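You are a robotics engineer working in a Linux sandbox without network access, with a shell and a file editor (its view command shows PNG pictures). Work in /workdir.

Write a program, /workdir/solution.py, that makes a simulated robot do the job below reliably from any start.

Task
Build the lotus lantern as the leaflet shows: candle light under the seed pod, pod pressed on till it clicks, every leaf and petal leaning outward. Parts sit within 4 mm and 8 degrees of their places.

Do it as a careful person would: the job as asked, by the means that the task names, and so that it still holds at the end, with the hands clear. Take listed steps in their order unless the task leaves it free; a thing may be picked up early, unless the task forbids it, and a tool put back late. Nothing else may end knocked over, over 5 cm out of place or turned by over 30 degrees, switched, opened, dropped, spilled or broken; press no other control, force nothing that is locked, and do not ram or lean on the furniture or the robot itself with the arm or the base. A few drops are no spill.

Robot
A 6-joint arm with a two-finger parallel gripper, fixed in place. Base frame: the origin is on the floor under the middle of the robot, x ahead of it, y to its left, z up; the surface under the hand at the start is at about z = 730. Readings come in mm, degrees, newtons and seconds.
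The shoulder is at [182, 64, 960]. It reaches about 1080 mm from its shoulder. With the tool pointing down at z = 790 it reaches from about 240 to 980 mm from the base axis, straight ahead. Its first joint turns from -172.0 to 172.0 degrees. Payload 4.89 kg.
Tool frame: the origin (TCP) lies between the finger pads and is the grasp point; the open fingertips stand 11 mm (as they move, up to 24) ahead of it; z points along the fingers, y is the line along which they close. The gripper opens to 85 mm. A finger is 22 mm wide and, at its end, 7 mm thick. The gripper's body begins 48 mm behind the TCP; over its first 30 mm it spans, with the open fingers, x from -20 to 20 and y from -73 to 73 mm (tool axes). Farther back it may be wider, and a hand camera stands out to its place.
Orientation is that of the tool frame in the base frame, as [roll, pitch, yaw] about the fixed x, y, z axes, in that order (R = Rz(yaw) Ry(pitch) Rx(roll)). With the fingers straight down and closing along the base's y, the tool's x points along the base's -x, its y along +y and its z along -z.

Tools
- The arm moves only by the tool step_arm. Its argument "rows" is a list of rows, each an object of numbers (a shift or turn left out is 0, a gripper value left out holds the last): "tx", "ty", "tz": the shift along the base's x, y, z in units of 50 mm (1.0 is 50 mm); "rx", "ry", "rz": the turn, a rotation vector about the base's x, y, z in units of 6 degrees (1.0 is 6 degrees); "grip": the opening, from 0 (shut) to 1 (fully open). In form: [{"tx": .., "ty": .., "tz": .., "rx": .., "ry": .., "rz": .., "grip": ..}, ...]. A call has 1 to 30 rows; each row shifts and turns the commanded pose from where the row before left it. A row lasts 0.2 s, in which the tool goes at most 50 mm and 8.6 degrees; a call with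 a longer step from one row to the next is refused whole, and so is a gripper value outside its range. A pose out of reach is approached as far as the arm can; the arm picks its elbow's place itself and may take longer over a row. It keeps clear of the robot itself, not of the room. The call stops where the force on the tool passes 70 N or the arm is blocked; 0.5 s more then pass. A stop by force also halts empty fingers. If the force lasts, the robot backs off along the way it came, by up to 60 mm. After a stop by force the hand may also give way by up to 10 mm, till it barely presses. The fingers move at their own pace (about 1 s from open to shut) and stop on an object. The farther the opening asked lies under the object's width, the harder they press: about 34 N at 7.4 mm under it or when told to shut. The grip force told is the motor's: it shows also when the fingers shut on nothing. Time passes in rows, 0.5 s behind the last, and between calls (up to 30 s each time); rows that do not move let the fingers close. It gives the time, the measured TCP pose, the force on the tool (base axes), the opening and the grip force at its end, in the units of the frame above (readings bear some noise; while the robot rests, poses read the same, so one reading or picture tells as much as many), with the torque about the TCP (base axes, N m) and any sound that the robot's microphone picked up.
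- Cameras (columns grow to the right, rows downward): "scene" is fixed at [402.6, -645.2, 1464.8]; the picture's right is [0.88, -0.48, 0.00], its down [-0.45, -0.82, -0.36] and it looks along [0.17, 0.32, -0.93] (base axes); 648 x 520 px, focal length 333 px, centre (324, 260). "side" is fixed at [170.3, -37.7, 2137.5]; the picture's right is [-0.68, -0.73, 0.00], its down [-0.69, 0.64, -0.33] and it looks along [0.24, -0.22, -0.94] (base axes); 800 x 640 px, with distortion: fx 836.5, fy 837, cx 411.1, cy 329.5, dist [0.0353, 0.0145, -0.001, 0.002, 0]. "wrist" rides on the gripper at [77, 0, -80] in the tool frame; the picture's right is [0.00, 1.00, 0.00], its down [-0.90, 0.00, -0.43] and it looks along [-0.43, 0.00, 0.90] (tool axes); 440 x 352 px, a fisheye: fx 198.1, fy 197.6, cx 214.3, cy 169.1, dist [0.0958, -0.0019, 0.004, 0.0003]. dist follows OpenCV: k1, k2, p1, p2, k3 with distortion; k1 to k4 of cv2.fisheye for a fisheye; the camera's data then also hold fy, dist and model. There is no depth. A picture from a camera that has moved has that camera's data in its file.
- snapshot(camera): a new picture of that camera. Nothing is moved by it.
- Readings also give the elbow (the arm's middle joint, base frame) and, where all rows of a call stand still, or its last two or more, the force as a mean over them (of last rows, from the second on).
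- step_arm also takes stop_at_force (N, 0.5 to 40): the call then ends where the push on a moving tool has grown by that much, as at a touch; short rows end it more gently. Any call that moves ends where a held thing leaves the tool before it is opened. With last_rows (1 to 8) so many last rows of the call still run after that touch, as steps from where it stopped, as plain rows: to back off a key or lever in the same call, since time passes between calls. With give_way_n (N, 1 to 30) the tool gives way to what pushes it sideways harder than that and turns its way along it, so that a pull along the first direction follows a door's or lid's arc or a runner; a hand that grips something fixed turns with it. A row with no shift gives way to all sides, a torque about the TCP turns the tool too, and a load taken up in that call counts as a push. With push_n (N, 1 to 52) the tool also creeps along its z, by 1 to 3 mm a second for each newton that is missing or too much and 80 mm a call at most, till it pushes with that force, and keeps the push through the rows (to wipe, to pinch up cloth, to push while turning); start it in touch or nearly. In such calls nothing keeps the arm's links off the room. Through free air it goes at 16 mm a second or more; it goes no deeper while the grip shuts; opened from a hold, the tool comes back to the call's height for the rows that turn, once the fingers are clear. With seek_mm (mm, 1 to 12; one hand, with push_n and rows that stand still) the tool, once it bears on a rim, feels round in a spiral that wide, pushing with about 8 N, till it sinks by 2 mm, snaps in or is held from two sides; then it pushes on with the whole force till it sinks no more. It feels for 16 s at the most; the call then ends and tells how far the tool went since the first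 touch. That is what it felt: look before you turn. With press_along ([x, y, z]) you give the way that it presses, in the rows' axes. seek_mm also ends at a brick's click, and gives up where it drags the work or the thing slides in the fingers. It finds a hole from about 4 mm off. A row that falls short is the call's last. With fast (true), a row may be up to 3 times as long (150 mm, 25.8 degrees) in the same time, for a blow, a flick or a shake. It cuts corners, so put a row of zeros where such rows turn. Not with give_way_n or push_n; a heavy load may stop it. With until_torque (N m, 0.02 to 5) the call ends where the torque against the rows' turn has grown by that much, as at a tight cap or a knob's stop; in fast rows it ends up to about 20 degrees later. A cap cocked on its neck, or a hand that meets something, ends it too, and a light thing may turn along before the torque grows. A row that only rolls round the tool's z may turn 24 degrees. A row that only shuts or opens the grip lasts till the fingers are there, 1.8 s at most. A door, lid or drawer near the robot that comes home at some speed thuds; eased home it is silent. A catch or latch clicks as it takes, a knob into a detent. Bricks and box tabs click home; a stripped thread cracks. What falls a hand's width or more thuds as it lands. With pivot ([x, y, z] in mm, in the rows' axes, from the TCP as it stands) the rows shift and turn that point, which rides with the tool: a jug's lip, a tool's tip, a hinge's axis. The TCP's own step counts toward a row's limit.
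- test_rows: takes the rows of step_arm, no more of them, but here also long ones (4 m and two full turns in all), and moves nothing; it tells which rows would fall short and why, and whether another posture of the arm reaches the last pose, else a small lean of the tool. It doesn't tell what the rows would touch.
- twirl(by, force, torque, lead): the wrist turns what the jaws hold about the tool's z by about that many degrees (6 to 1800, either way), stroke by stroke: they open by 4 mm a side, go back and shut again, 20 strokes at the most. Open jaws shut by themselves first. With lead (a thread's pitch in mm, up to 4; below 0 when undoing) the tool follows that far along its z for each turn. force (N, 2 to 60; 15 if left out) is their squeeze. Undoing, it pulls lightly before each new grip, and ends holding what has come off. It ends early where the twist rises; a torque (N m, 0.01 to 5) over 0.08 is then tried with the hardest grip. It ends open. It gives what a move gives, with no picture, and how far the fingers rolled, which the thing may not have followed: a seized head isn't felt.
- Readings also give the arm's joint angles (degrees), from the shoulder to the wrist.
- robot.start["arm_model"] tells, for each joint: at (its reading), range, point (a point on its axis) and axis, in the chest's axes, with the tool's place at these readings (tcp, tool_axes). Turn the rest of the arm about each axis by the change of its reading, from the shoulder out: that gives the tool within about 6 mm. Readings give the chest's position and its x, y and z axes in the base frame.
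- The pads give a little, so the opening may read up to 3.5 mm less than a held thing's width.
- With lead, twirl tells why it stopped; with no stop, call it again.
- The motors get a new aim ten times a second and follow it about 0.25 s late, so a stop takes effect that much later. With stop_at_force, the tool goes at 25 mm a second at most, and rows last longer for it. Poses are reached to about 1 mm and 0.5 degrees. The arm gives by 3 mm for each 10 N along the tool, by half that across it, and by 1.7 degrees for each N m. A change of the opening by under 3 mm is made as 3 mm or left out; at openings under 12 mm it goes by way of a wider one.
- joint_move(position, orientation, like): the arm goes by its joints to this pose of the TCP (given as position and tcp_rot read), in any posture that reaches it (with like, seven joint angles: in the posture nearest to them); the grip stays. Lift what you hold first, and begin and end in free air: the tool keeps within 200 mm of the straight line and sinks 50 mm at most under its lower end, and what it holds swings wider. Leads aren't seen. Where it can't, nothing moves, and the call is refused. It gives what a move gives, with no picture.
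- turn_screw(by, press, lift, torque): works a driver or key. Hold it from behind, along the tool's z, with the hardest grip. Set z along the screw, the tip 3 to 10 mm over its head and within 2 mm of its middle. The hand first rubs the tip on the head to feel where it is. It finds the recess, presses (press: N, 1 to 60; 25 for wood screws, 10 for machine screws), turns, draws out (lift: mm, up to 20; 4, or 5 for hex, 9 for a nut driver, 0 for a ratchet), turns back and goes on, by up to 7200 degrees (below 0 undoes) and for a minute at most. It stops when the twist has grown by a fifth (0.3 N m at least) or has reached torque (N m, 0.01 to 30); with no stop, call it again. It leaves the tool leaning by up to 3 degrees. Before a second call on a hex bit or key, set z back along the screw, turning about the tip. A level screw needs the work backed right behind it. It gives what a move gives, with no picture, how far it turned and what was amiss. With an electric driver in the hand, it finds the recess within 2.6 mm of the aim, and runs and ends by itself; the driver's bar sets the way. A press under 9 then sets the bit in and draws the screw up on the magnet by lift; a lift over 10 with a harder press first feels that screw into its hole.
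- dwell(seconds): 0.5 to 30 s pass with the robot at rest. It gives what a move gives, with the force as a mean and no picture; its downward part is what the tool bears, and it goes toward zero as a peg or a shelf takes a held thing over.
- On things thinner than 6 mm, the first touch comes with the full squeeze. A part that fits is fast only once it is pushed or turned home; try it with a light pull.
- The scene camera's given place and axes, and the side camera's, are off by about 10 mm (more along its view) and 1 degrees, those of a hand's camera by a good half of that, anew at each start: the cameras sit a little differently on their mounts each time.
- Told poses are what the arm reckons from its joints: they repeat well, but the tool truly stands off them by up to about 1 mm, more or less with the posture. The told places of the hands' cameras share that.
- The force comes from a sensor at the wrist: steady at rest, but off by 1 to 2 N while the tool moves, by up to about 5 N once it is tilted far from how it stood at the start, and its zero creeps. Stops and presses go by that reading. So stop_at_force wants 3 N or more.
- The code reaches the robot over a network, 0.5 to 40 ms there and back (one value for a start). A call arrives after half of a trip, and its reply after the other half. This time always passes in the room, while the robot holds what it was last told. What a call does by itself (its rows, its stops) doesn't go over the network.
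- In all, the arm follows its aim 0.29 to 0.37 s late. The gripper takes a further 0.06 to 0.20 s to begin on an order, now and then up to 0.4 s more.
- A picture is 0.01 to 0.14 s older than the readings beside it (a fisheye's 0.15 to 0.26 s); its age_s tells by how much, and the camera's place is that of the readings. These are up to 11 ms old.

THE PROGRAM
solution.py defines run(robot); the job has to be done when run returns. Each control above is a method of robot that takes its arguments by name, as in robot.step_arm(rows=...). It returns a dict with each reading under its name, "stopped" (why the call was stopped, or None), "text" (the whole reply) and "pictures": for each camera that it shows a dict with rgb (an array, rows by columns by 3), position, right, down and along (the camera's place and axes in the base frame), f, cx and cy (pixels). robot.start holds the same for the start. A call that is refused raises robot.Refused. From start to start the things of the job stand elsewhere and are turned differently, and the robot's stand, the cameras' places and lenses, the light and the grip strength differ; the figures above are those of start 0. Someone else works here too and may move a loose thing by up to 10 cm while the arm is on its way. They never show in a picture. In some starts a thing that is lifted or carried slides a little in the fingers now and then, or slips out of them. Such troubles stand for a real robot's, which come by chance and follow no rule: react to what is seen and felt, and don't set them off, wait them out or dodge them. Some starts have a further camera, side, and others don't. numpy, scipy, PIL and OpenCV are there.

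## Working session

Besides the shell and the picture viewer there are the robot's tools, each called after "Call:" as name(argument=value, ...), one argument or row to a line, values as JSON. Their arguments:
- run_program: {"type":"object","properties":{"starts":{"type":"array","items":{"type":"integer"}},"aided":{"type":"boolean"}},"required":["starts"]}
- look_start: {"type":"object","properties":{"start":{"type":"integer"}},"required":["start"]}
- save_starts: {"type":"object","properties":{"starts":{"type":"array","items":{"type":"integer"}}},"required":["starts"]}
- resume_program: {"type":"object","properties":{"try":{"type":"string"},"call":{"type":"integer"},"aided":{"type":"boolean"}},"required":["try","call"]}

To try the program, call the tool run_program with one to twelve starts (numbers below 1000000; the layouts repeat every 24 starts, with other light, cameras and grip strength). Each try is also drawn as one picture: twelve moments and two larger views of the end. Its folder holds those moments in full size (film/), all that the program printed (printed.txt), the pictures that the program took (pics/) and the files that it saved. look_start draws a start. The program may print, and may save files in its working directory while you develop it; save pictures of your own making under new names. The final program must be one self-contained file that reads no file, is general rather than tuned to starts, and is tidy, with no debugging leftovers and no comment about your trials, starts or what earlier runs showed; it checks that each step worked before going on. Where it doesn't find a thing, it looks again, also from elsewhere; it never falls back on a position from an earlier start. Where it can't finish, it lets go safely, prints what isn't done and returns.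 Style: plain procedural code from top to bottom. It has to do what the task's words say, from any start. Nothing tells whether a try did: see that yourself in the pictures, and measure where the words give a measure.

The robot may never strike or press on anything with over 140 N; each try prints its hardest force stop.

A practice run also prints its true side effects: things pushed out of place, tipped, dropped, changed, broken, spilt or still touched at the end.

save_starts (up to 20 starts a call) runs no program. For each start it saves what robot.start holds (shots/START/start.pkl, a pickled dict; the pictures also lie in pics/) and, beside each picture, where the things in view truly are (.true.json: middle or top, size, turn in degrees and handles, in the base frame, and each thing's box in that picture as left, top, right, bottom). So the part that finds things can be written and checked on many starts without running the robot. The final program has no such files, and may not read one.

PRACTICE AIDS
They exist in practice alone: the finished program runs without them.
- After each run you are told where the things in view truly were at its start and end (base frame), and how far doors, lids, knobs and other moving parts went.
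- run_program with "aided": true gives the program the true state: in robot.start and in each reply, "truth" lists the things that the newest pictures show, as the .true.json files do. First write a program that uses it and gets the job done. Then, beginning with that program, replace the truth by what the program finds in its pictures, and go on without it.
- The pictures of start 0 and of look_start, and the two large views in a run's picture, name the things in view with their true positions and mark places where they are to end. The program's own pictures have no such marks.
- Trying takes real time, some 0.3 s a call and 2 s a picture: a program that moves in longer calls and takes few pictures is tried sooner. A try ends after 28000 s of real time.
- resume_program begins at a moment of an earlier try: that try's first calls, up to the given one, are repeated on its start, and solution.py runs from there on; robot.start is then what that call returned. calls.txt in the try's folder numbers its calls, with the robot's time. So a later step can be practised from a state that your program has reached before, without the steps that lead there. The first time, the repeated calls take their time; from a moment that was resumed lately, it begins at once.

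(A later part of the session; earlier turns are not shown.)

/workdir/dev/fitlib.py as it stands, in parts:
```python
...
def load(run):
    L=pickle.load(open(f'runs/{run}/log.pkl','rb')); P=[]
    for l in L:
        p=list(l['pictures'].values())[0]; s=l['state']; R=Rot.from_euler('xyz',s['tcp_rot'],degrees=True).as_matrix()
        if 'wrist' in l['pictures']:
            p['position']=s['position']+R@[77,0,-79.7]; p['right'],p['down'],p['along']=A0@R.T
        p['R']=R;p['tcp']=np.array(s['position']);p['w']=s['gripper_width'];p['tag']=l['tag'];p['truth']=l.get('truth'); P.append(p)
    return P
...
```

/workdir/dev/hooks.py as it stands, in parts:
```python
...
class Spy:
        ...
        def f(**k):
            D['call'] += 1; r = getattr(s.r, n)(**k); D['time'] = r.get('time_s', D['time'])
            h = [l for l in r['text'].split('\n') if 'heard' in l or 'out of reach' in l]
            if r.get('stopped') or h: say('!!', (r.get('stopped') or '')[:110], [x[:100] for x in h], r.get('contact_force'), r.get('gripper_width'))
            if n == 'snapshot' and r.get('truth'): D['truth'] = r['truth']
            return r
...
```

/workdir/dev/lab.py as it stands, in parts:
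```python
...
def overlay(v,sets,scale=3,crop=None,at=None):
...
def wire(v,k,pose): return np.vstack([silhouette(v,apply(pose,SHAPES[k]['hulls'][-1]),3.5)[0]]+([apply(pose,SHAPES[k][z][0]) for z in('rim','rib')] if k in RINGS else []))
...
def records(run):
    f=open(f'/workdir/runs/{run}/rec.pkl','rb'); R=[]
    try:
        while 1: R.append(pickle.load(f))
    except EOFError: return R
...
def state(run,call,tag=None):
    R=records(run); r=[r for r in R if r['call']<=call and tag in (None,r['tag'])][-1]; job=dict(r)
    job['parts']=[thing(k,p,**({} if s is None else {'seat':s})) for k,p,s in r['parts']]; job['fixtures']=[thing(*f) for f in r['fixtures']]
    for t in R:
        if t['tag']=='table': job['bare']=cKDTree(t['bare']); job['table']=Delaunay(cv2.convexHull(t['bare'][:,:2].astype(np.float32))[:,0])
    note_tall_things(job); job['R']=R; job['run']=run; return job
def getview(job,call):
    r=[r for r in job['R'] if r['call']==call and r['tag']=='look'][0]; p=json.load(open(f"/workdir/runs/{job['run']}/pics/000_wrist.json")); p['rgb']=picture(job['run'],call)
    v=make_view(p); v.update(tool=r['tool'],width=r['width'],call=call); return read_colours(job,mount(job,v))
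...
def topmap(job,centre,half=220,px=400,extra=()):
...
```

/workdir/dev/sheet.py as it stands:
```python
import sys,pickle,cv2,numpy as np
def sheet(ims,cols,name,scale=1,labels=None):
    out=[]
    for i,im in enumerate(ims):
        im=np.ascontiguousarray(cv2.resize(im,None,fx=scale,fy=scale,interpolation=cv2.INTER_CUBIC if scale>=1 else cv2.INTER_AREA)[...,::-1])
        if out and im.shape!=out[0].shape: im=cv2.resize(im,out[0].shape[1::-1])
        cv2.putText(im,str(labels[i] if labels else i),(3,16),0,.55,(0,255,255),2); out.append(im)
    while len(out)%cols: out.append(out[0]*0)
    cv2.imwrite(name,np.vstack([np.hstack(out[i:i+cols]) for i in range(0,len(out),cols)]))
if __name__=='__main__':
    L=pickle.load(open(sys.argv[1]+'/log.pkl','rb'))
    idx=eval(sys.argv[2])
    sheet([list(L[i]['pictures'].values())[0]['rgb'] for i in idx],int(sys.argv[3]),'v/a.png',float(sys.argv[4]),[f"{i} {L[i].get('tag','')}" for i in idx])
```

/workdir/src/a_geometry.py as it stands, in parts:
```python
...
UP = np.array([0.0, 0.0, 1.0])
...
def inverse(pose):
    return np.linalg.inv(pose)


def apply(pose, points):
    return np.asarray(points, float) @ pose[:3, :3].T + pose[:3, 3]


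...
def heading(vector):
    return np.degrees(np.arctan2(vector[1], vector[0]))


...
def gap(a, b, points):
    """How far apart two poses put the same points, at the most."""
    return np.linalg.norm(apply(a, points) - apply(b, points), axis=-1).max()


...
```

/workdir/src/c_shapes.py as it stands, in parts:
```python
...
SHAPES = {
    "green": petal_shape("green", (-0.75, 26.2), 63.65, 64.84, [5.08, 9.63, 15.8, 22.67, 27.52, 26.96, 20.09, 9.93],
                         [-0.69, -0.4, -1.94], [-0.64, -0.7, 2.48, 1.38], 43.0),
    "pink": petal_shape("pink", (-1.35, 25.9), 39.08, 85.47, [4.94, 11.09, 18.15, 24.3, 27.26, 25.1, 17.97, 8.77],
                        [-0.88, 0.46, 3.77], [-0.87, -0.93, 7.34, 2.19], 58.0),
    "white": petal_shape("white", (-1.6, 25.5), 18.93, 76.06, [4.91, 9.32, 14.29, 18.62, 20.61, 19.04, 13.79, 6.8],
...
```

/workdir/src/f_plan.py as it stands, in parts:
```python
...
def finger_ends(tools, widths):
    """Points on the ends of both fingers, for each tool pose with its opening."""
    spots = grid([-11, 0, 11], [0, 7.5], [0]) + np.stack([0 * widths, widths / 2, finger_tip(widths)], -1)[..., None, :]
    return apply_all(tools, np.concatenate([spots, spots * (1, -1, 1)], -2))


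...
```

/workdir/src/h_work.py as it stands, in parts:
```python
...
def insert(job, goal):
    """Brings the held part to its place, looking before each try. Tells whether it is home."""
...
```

View /workdir/v/a.png

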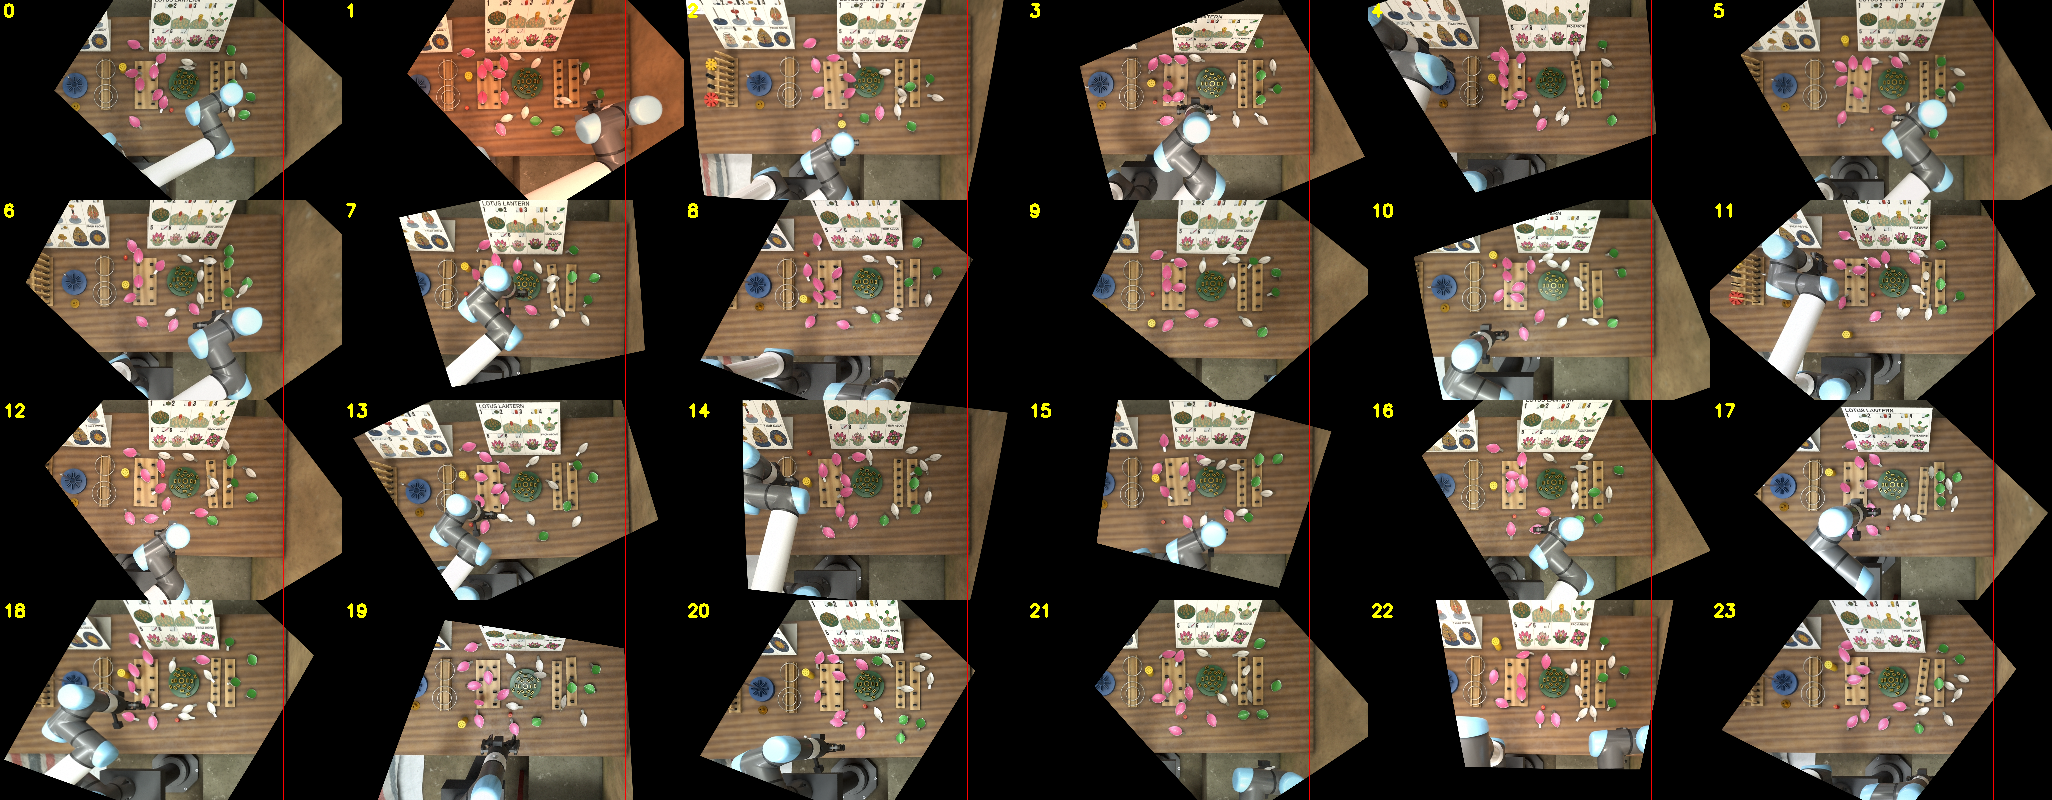

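```bash
cd /workdir && cat > dev/t35.py <<'E'
from lab import *
ims=[];N=[]
for d in sorted(glob.glob('runs/%s_start*'%sys.argv[1])):
    run=d[5:]; R=records(run); n=0
    for i,r in enumerate(R):
        if r['tag']=='task' and r['plan']['purpose']=='push' and n<int(sys.argv[2]):
            n+=1; k,P=r['part']; pl=r['plan']; u=next((x for x in R[i:] if x['tag']=='update'),None); c=SHAPES[k]['centre']
            if not u: continue
            Q=min([p[1] for p in u['parts'] if p[0]==k],key=lambda q:min(gap(q,P,[c]),gap(q,pl['end'],[c])))
            job=state(run,r['call'],'task'); E=finger_ends(pl['tool'],np.array(0.)); o=lambda X: apply(X,np.vstack([SHAPES[k][z][0] for z in('rim','tab')]))
            ims.append(topmap(job,apply(P,c),100,260,extra=[(o(pl['end']),(0,0,255)),(o(Q),(0,0,0)),(E,(255,0,0)),(E[E[:,2].argmin()]+pl['path'],(255,128,0))])); N.append('%s:%d'%(run[-3:],r['call']))
sheet(ims,7,'v/a.png',1,N)
E
python3 dev/t35.py 011 5; grep -c "approach False" runs/011*/out.txt | tr '\n' ' '; python3 - <<'E'
import sys; sys.path.insert(0,'dev')
from lab import *
F=pickle.load(open('dev/fix.pkl','rb'))
X=np.array([[np.r_[apply(inverse(B),f[1][:3,3])[:2],heading((inverse(B)@f[1])[:3,0])] for f in fx] for B,fx in F.values()]); print(X.min(0),X.max(0))
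E
```

```text
runs/011_start240/out.txt:0 runs/011_start243/out.txt:0 runs/011_start246/out.txt:2 runs/011_start247/out.txt:0 runs/011_start249/out.txt:0 runs/011_start252/out.txt:0 runs/011_start256/out.txt:1 runs/011_start259/out.txt:0 runs/011_start260/out.txt:0 runs/011_start261/out.txt:0 [[ 179.84  -25.82   -0.28]
 [ 186.65  578.07   -0.73]
 [  -7.83  464.17   -1.64]
 [ -27.44  193.72   -7.27]
 [ -35.86 -190.02   -6.4 ]
 [ -49.77 -281.15   -1.44]] [[ 199.02   34.64    0.48]
 [ 211.06  649.69    1.5 ]
 [  14.02  465.24    1.14]
 [  10.74  225.19    3.51]
 [  14.39 -163.39    8.12]
 [  30.97 -260.41    2.45]]
```

View /workdir/v/a.png

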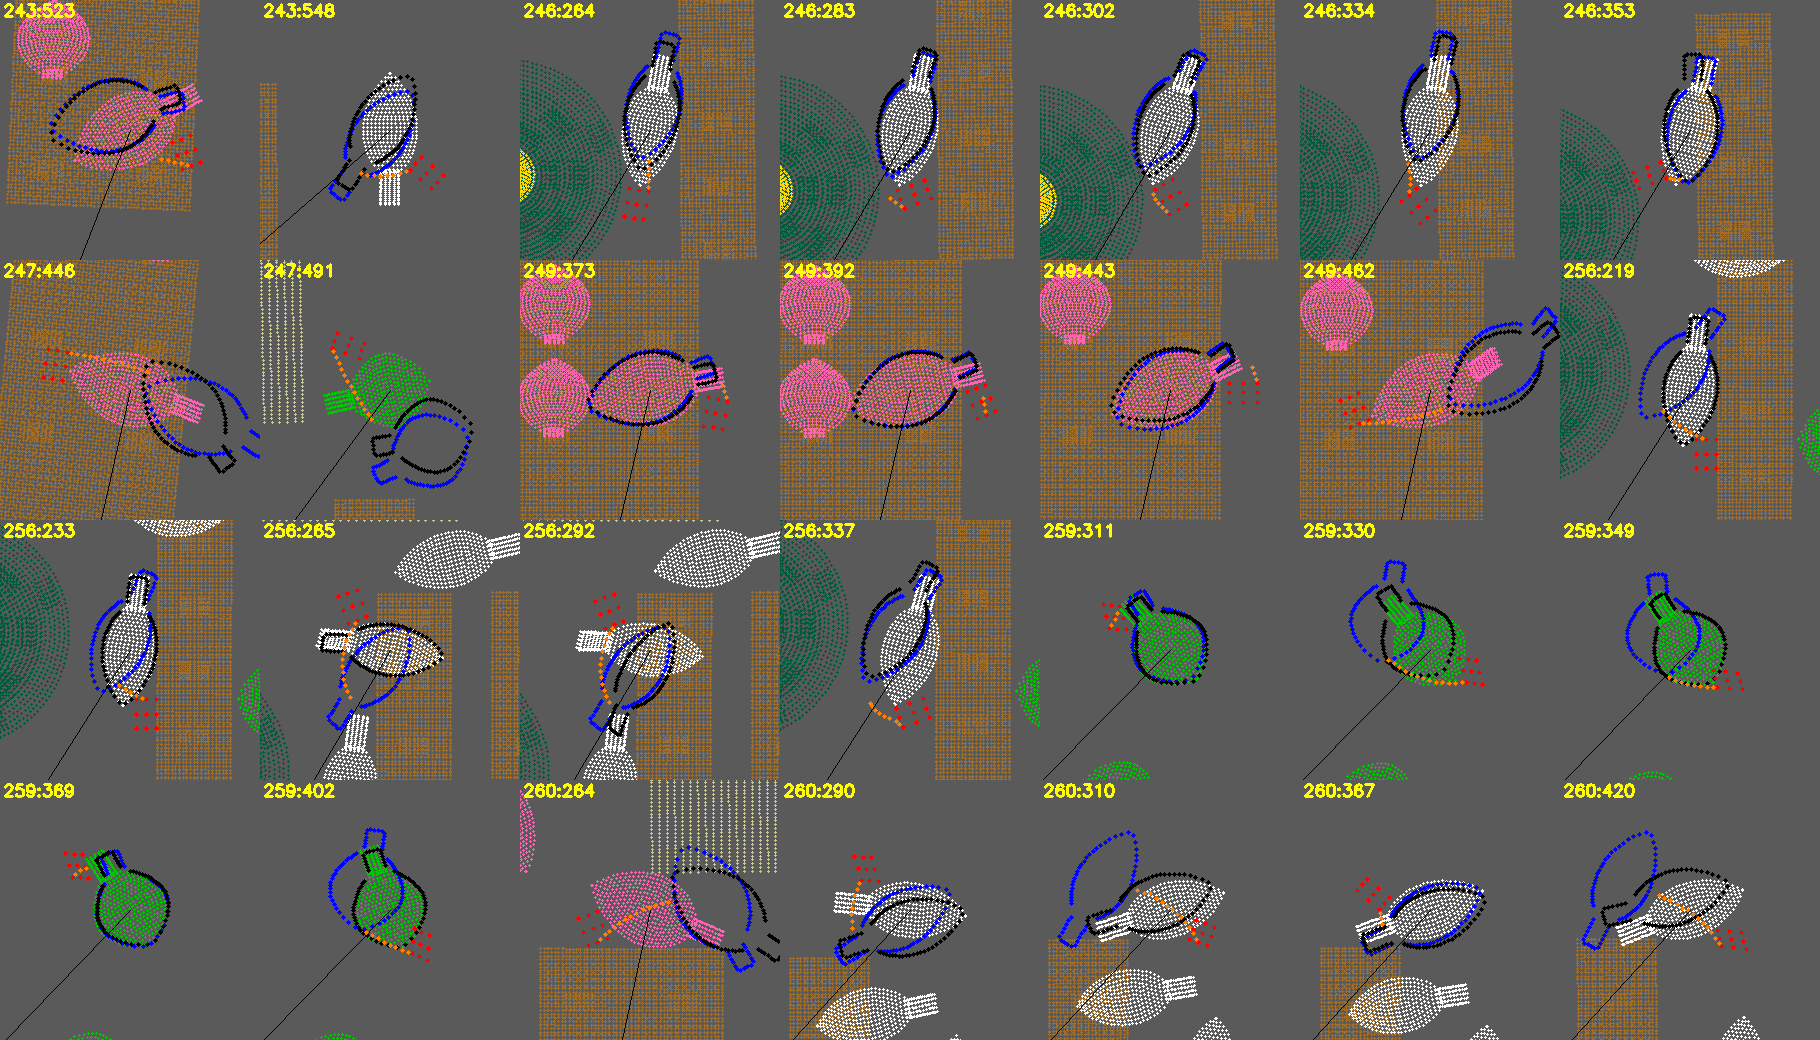

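```bash
cd /workdir && cat > /tmp/t.py <<'E'
import sys; sys.path.insert(0,'dev')
from lab import *
ims=[]; C=[('246',264),('246',321),('246',334),('246',372),('256',219),('256',265)]
for s,c in C:
    job=state('011_start'+s,c,'update'); v=getview(job,c); S=[]
    for f in job['fixtures'][3:]: S+=[(apply(f['pose'],SHAPES[f['kind']]['pattern'][0][2]),(255,0,0)),(f['cloud'][(np.abs(SHAPES[f['kind']]['cloud'][:,1])>=SHAPES[f['kind']]['cloud'][:,1].max()-.1)&(SHAPES[f['kind']]['cloud'][:,2]==12)],(0,0,255))]
    ims.append(overlay(v,S,2,(480,420),job['middle']))
sheet(ims,3,'v/a.png',1,[c[1] for c in C])
E
python3 /tmp/t.py; python3 dev/brief.py runs/011_start247 | cut -c1-170 | sed -n 14,64p
```

```text
226 345 approach True q0.90 s0.8 [-0.6 0.2 0.]
231 352 !! stopped in row 1: LOST [] [-0.6, 1.1, 0.8] 0.0
233 356 take False w 14.0
239 363 parts 20 new ['white(-17,-133,z15 r762 t93) 1.72'] gone ['white(-10,-155,z23 r782 t87)']
   ok: whC whC grC whC
345 534 TASK pink(-49,248,z20 r570 t57) carry c3.3 w14 o29 lean3 t60 m1.73 cpu49
347 540 approach True q0.97 s0.5 [0.2 0.1 0.]
349 544 !! stopped in row 7: FORCEo [] [0.8, 0.8, 0.9] 28.5
351 547 take False w None
369 567 TASK pink(-49,248,z20 r570 t57) carry c4.0 w14 o29 lean3 t60T m1.69 cpu57
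371 576 approach True q0.98 s0.9 [-0.2 -0.2 0.]
373 580 !! stopped in row 7: FORCEo [] [0.5, 0.3, 1.3] 28.5
375 583 take False w None
381 588 TASK pink(-49,248,z21 r570 t58) carry c5.4 w55 o70 lean3 t60T m1.73 cpu59
383 592 approach True q0.98 s0.9 [0.3 -0.3 0.]
386 598 !! stopped in row 1: LOST [] [3.9, 0.4, 10.5] 12.8
388 604 take False w 12.8
394 609 parts 20 new ['pink(-64,245,z20 r556 t57) 1.70'] gone ['pink(-49,248,z21 r570 t58)']
   ok: piC piC
446 697 TASK pink(3,192,z19 r632 t48) push [-16. -61.] n13 lean2 m1.57 cpu73
448 702 approach True q0.96 s1.0 [-0.3 -0. 0.]
459 720 pushed at 0.0 load 0.1
465 727 parts 20 new ['pink(-14,150,z19 r627 t47) 1.72'] gone ['pink(3,192,z19 r632 t48)']
   ok: piC
491 771 TASK green(215,-292,z14 r1044 t42) push [-56. -29.] n13 lean38 m1.77 cpu81
494 782 approach True q0.97 s1.0 [-0.7 0.3 0.]
505 800 pushed at 0.0 load 1.0
511 806 parts 20 new ['green(179,-324,z13 r1036 t42) 1.69'] gone ['green(215,-292,z14 r1044 t42)']
   ok: grC grF grF grF grF piF piF piF piF piF piF piF piC piF whF whF
1105 1690 TASK white(-226,-176,z6 r648 t71) fit c3.6 w41 o56 lean11 t60T m1.62 cpu113
1107 1695 approach True q0.84 s1.0 [0.1 -0.1 -0.]
1113 1704 take True w 40.8
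1114 1708 !! stopped in row 18: LOST [] [0.5, 0.8, -1.8] 22.0
1115 1709 FIT False white (3, 46.8)
1121 1716 SURVEY ['white(-204,-362,z6 r815 t71)', 'white(-295,-261,z6 r684 t71)', 'white(-400,-210,z7 r594 t71)']
   ok: whF
1200 1835 TASK white(-400,-209,z6 r594 t71) fit c3.9 w41 o56 lean35 t36T m1.73 cpu125
1202 1843 approach True q0.81 s1.0 [0.2 0.3 -0.]
1208 1852 take True w 40.8
1216 1864 press False 19.6:3 19.2:5 19.0:4
1219 1866 base q0.69 n34 [-0.2 0.2 0.1]
1223 1871 press False 18.8:2 18.3:4 18.1:3
1229 1878 press False 17.1:4 16.9:1
1235 1884 press False 16.8:3 16.7:3
1241 1890 press False 16.7:4 16.6:3
1247 1897 press False 16.5:3 16.4:3
1255 1906 press False 15.2:2 14.0:2 13.0:4 13.0:1 aside [-0.1 -0.1]
1261 1912 press False 16.2:4 16.2:4
1264 1915 load q0.67/k0.58 [0. -0. 0.] [0. 0. 0.]
1268 1920 press False 16.0:3 15.7:4 15.5:3
1275 1928 press False 15.8:3 15.6:5 15.6:5
```

View /workdir/v/a.png

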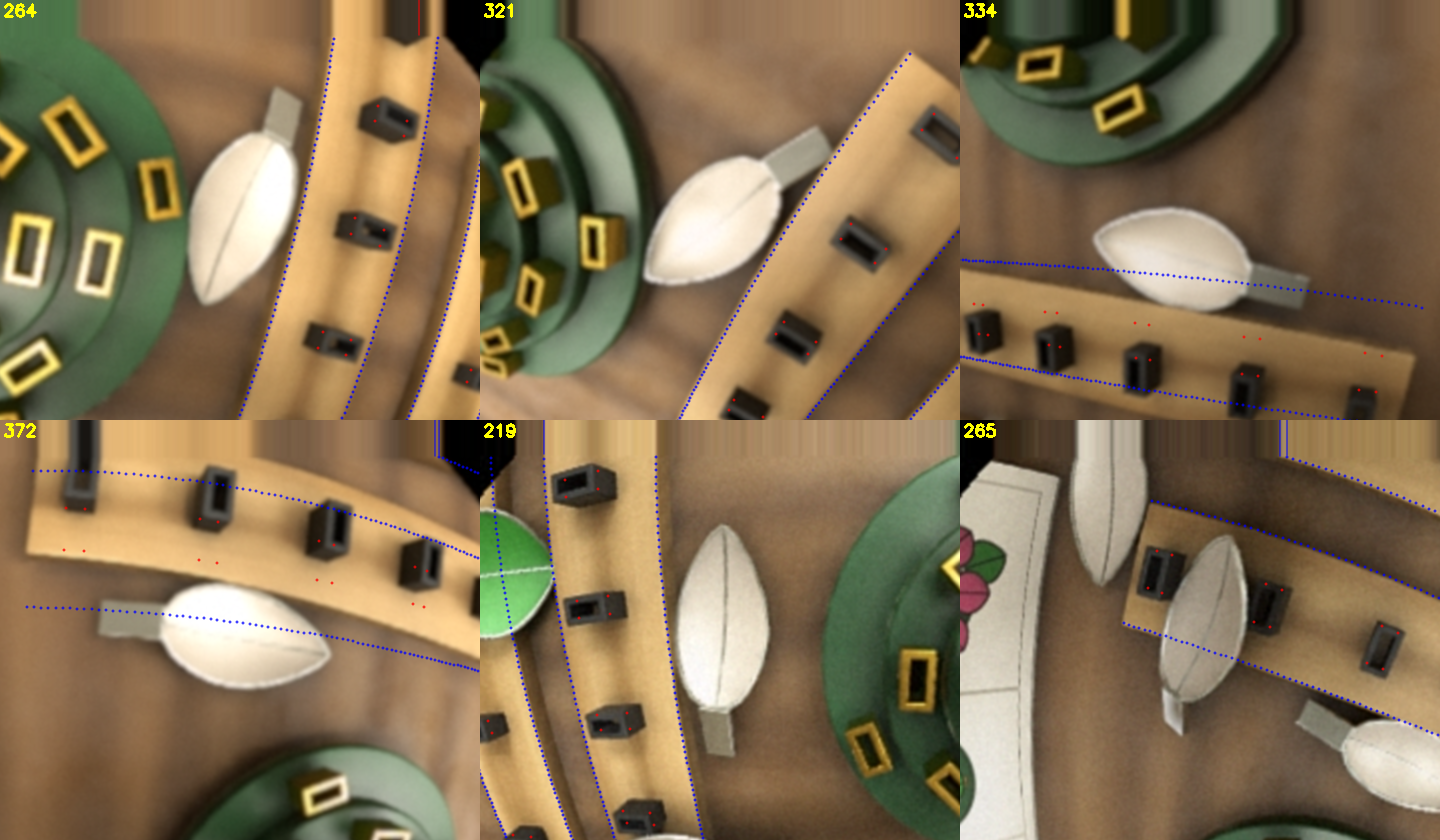

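```bash
cd /workdir && grep -E "TASK|SURVEY|FIT|parts|CHECK" runs/011_start247/out.txt | awk '$1>1114' | cut -c1-150 | head -24; python3 - <<'E'
import sys; sys.path.insert(0,'dev')
from lab import *
run='011_start247'; ims=[]; N=[]
for u in [r for r in records(run) if r['tag']=='update' and r['call']>1114][:3:2]:
    job=state(run,u['call'],'update')
    for c in u['views']:
        v=getview(job,c); ims.append(overlay(v,[(wire(v,p['kind'],p['pose'])[::2],(0,0,255)) for p in job['parts'] if p['kind']=='white'],2.2,(480,440),job['base'][:3,3]+60*UP)); N.append(c)
sheet(ims,4,'v/a.png',1,N)
E
```

```text
1115 1709   FIT False white (3, 46.8)
1121 1716  SURVEY ['white(-204,-362,z6 r815 t71)', 'white(-295,-261,z6 r684 t71)', 'white(-400,-210,z7 r594 t71)']
1161 1774  TASK white(-295,-261,z6 r684 t72) fit c3.0 w41 o56 lean28 t44T m1.83 cpu123
1194 1824   FIT True white (0, 55.8)
1200 1835  TASK white(-400,-209,z6 r594 t71) fit c3.9 w41 o56 lean35 t36T m1.73 cpu125
1290 1949   FIT False white (3, 46.8)
1296 1956   parts 19 new ['white(-384,-128,z6 r525 t71) 1.73'] gone ['white(-383,-128,z8 r525 t78)'] doubted 0
1296 1956  TASK white(-384,-128,z6 r525 t71) fit c4.0 w41 o56 lean35 t36T m1.73 cpu128
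1382 2060   FIT False white (3, 44.3)
1388 2067   parts 19 new ['white(-335,-192,z6 r604 t71) 1.76'] gone ['white(-329,-192,z7 r607 t79)'] doubted 0
1388 2067  TASK white(-335,-192,z6 r604 t71) fit c4.0 w41 o56 lean35 t36T m1.76 cpu131
1484 2187   FIT False white (3, 44.3)
1490 2193   parts 19 new ['white(-254,-182,z6 r637 t71) 1.80'] gone ['white(-254,-182,z8 r637 t82)'] doubted 0
1490 2193  TASK white(-254,-182,z6 r637 t71) fit c6.0 w41 o56 lean59 t11 m1.80 cpu135
1524 2246   FIT True white (5, 46.8)
1530 2256  TASK white(-205,-361,z6 r815 t72) fit c4.7 w41 o56 lean52 t20 m1.83 cpu136
1618 2361   FIT False white (3, 46.8)
1624 2370  TASK white(-263,-224,z6 r667 t72) fit c4.0 w41 o56 lean36 t36T m1.75 cpu137
1713 2480   FIT False white (3, 44.3)
1719 2487   parts 19 new ['white(-311,-159,z6 r587 t71) 1.77'] gone ['white(-310,-157,z8 r585 t80)'] doubted 0
1719 2487  TASK white(-311,-159,z6 r587 t71) fit c5.5 w41 o56 lean59 t11 m1.77 cpu140
1810 2600   FIT False white (3, 46.8)
1816 2609  TASK white(-263,-224,z6 r667 t72) fit c4.7 w41 o56 lean52 t20 m1.74 cpu142
1906 2719   FIT False white (3, 46.8)
```

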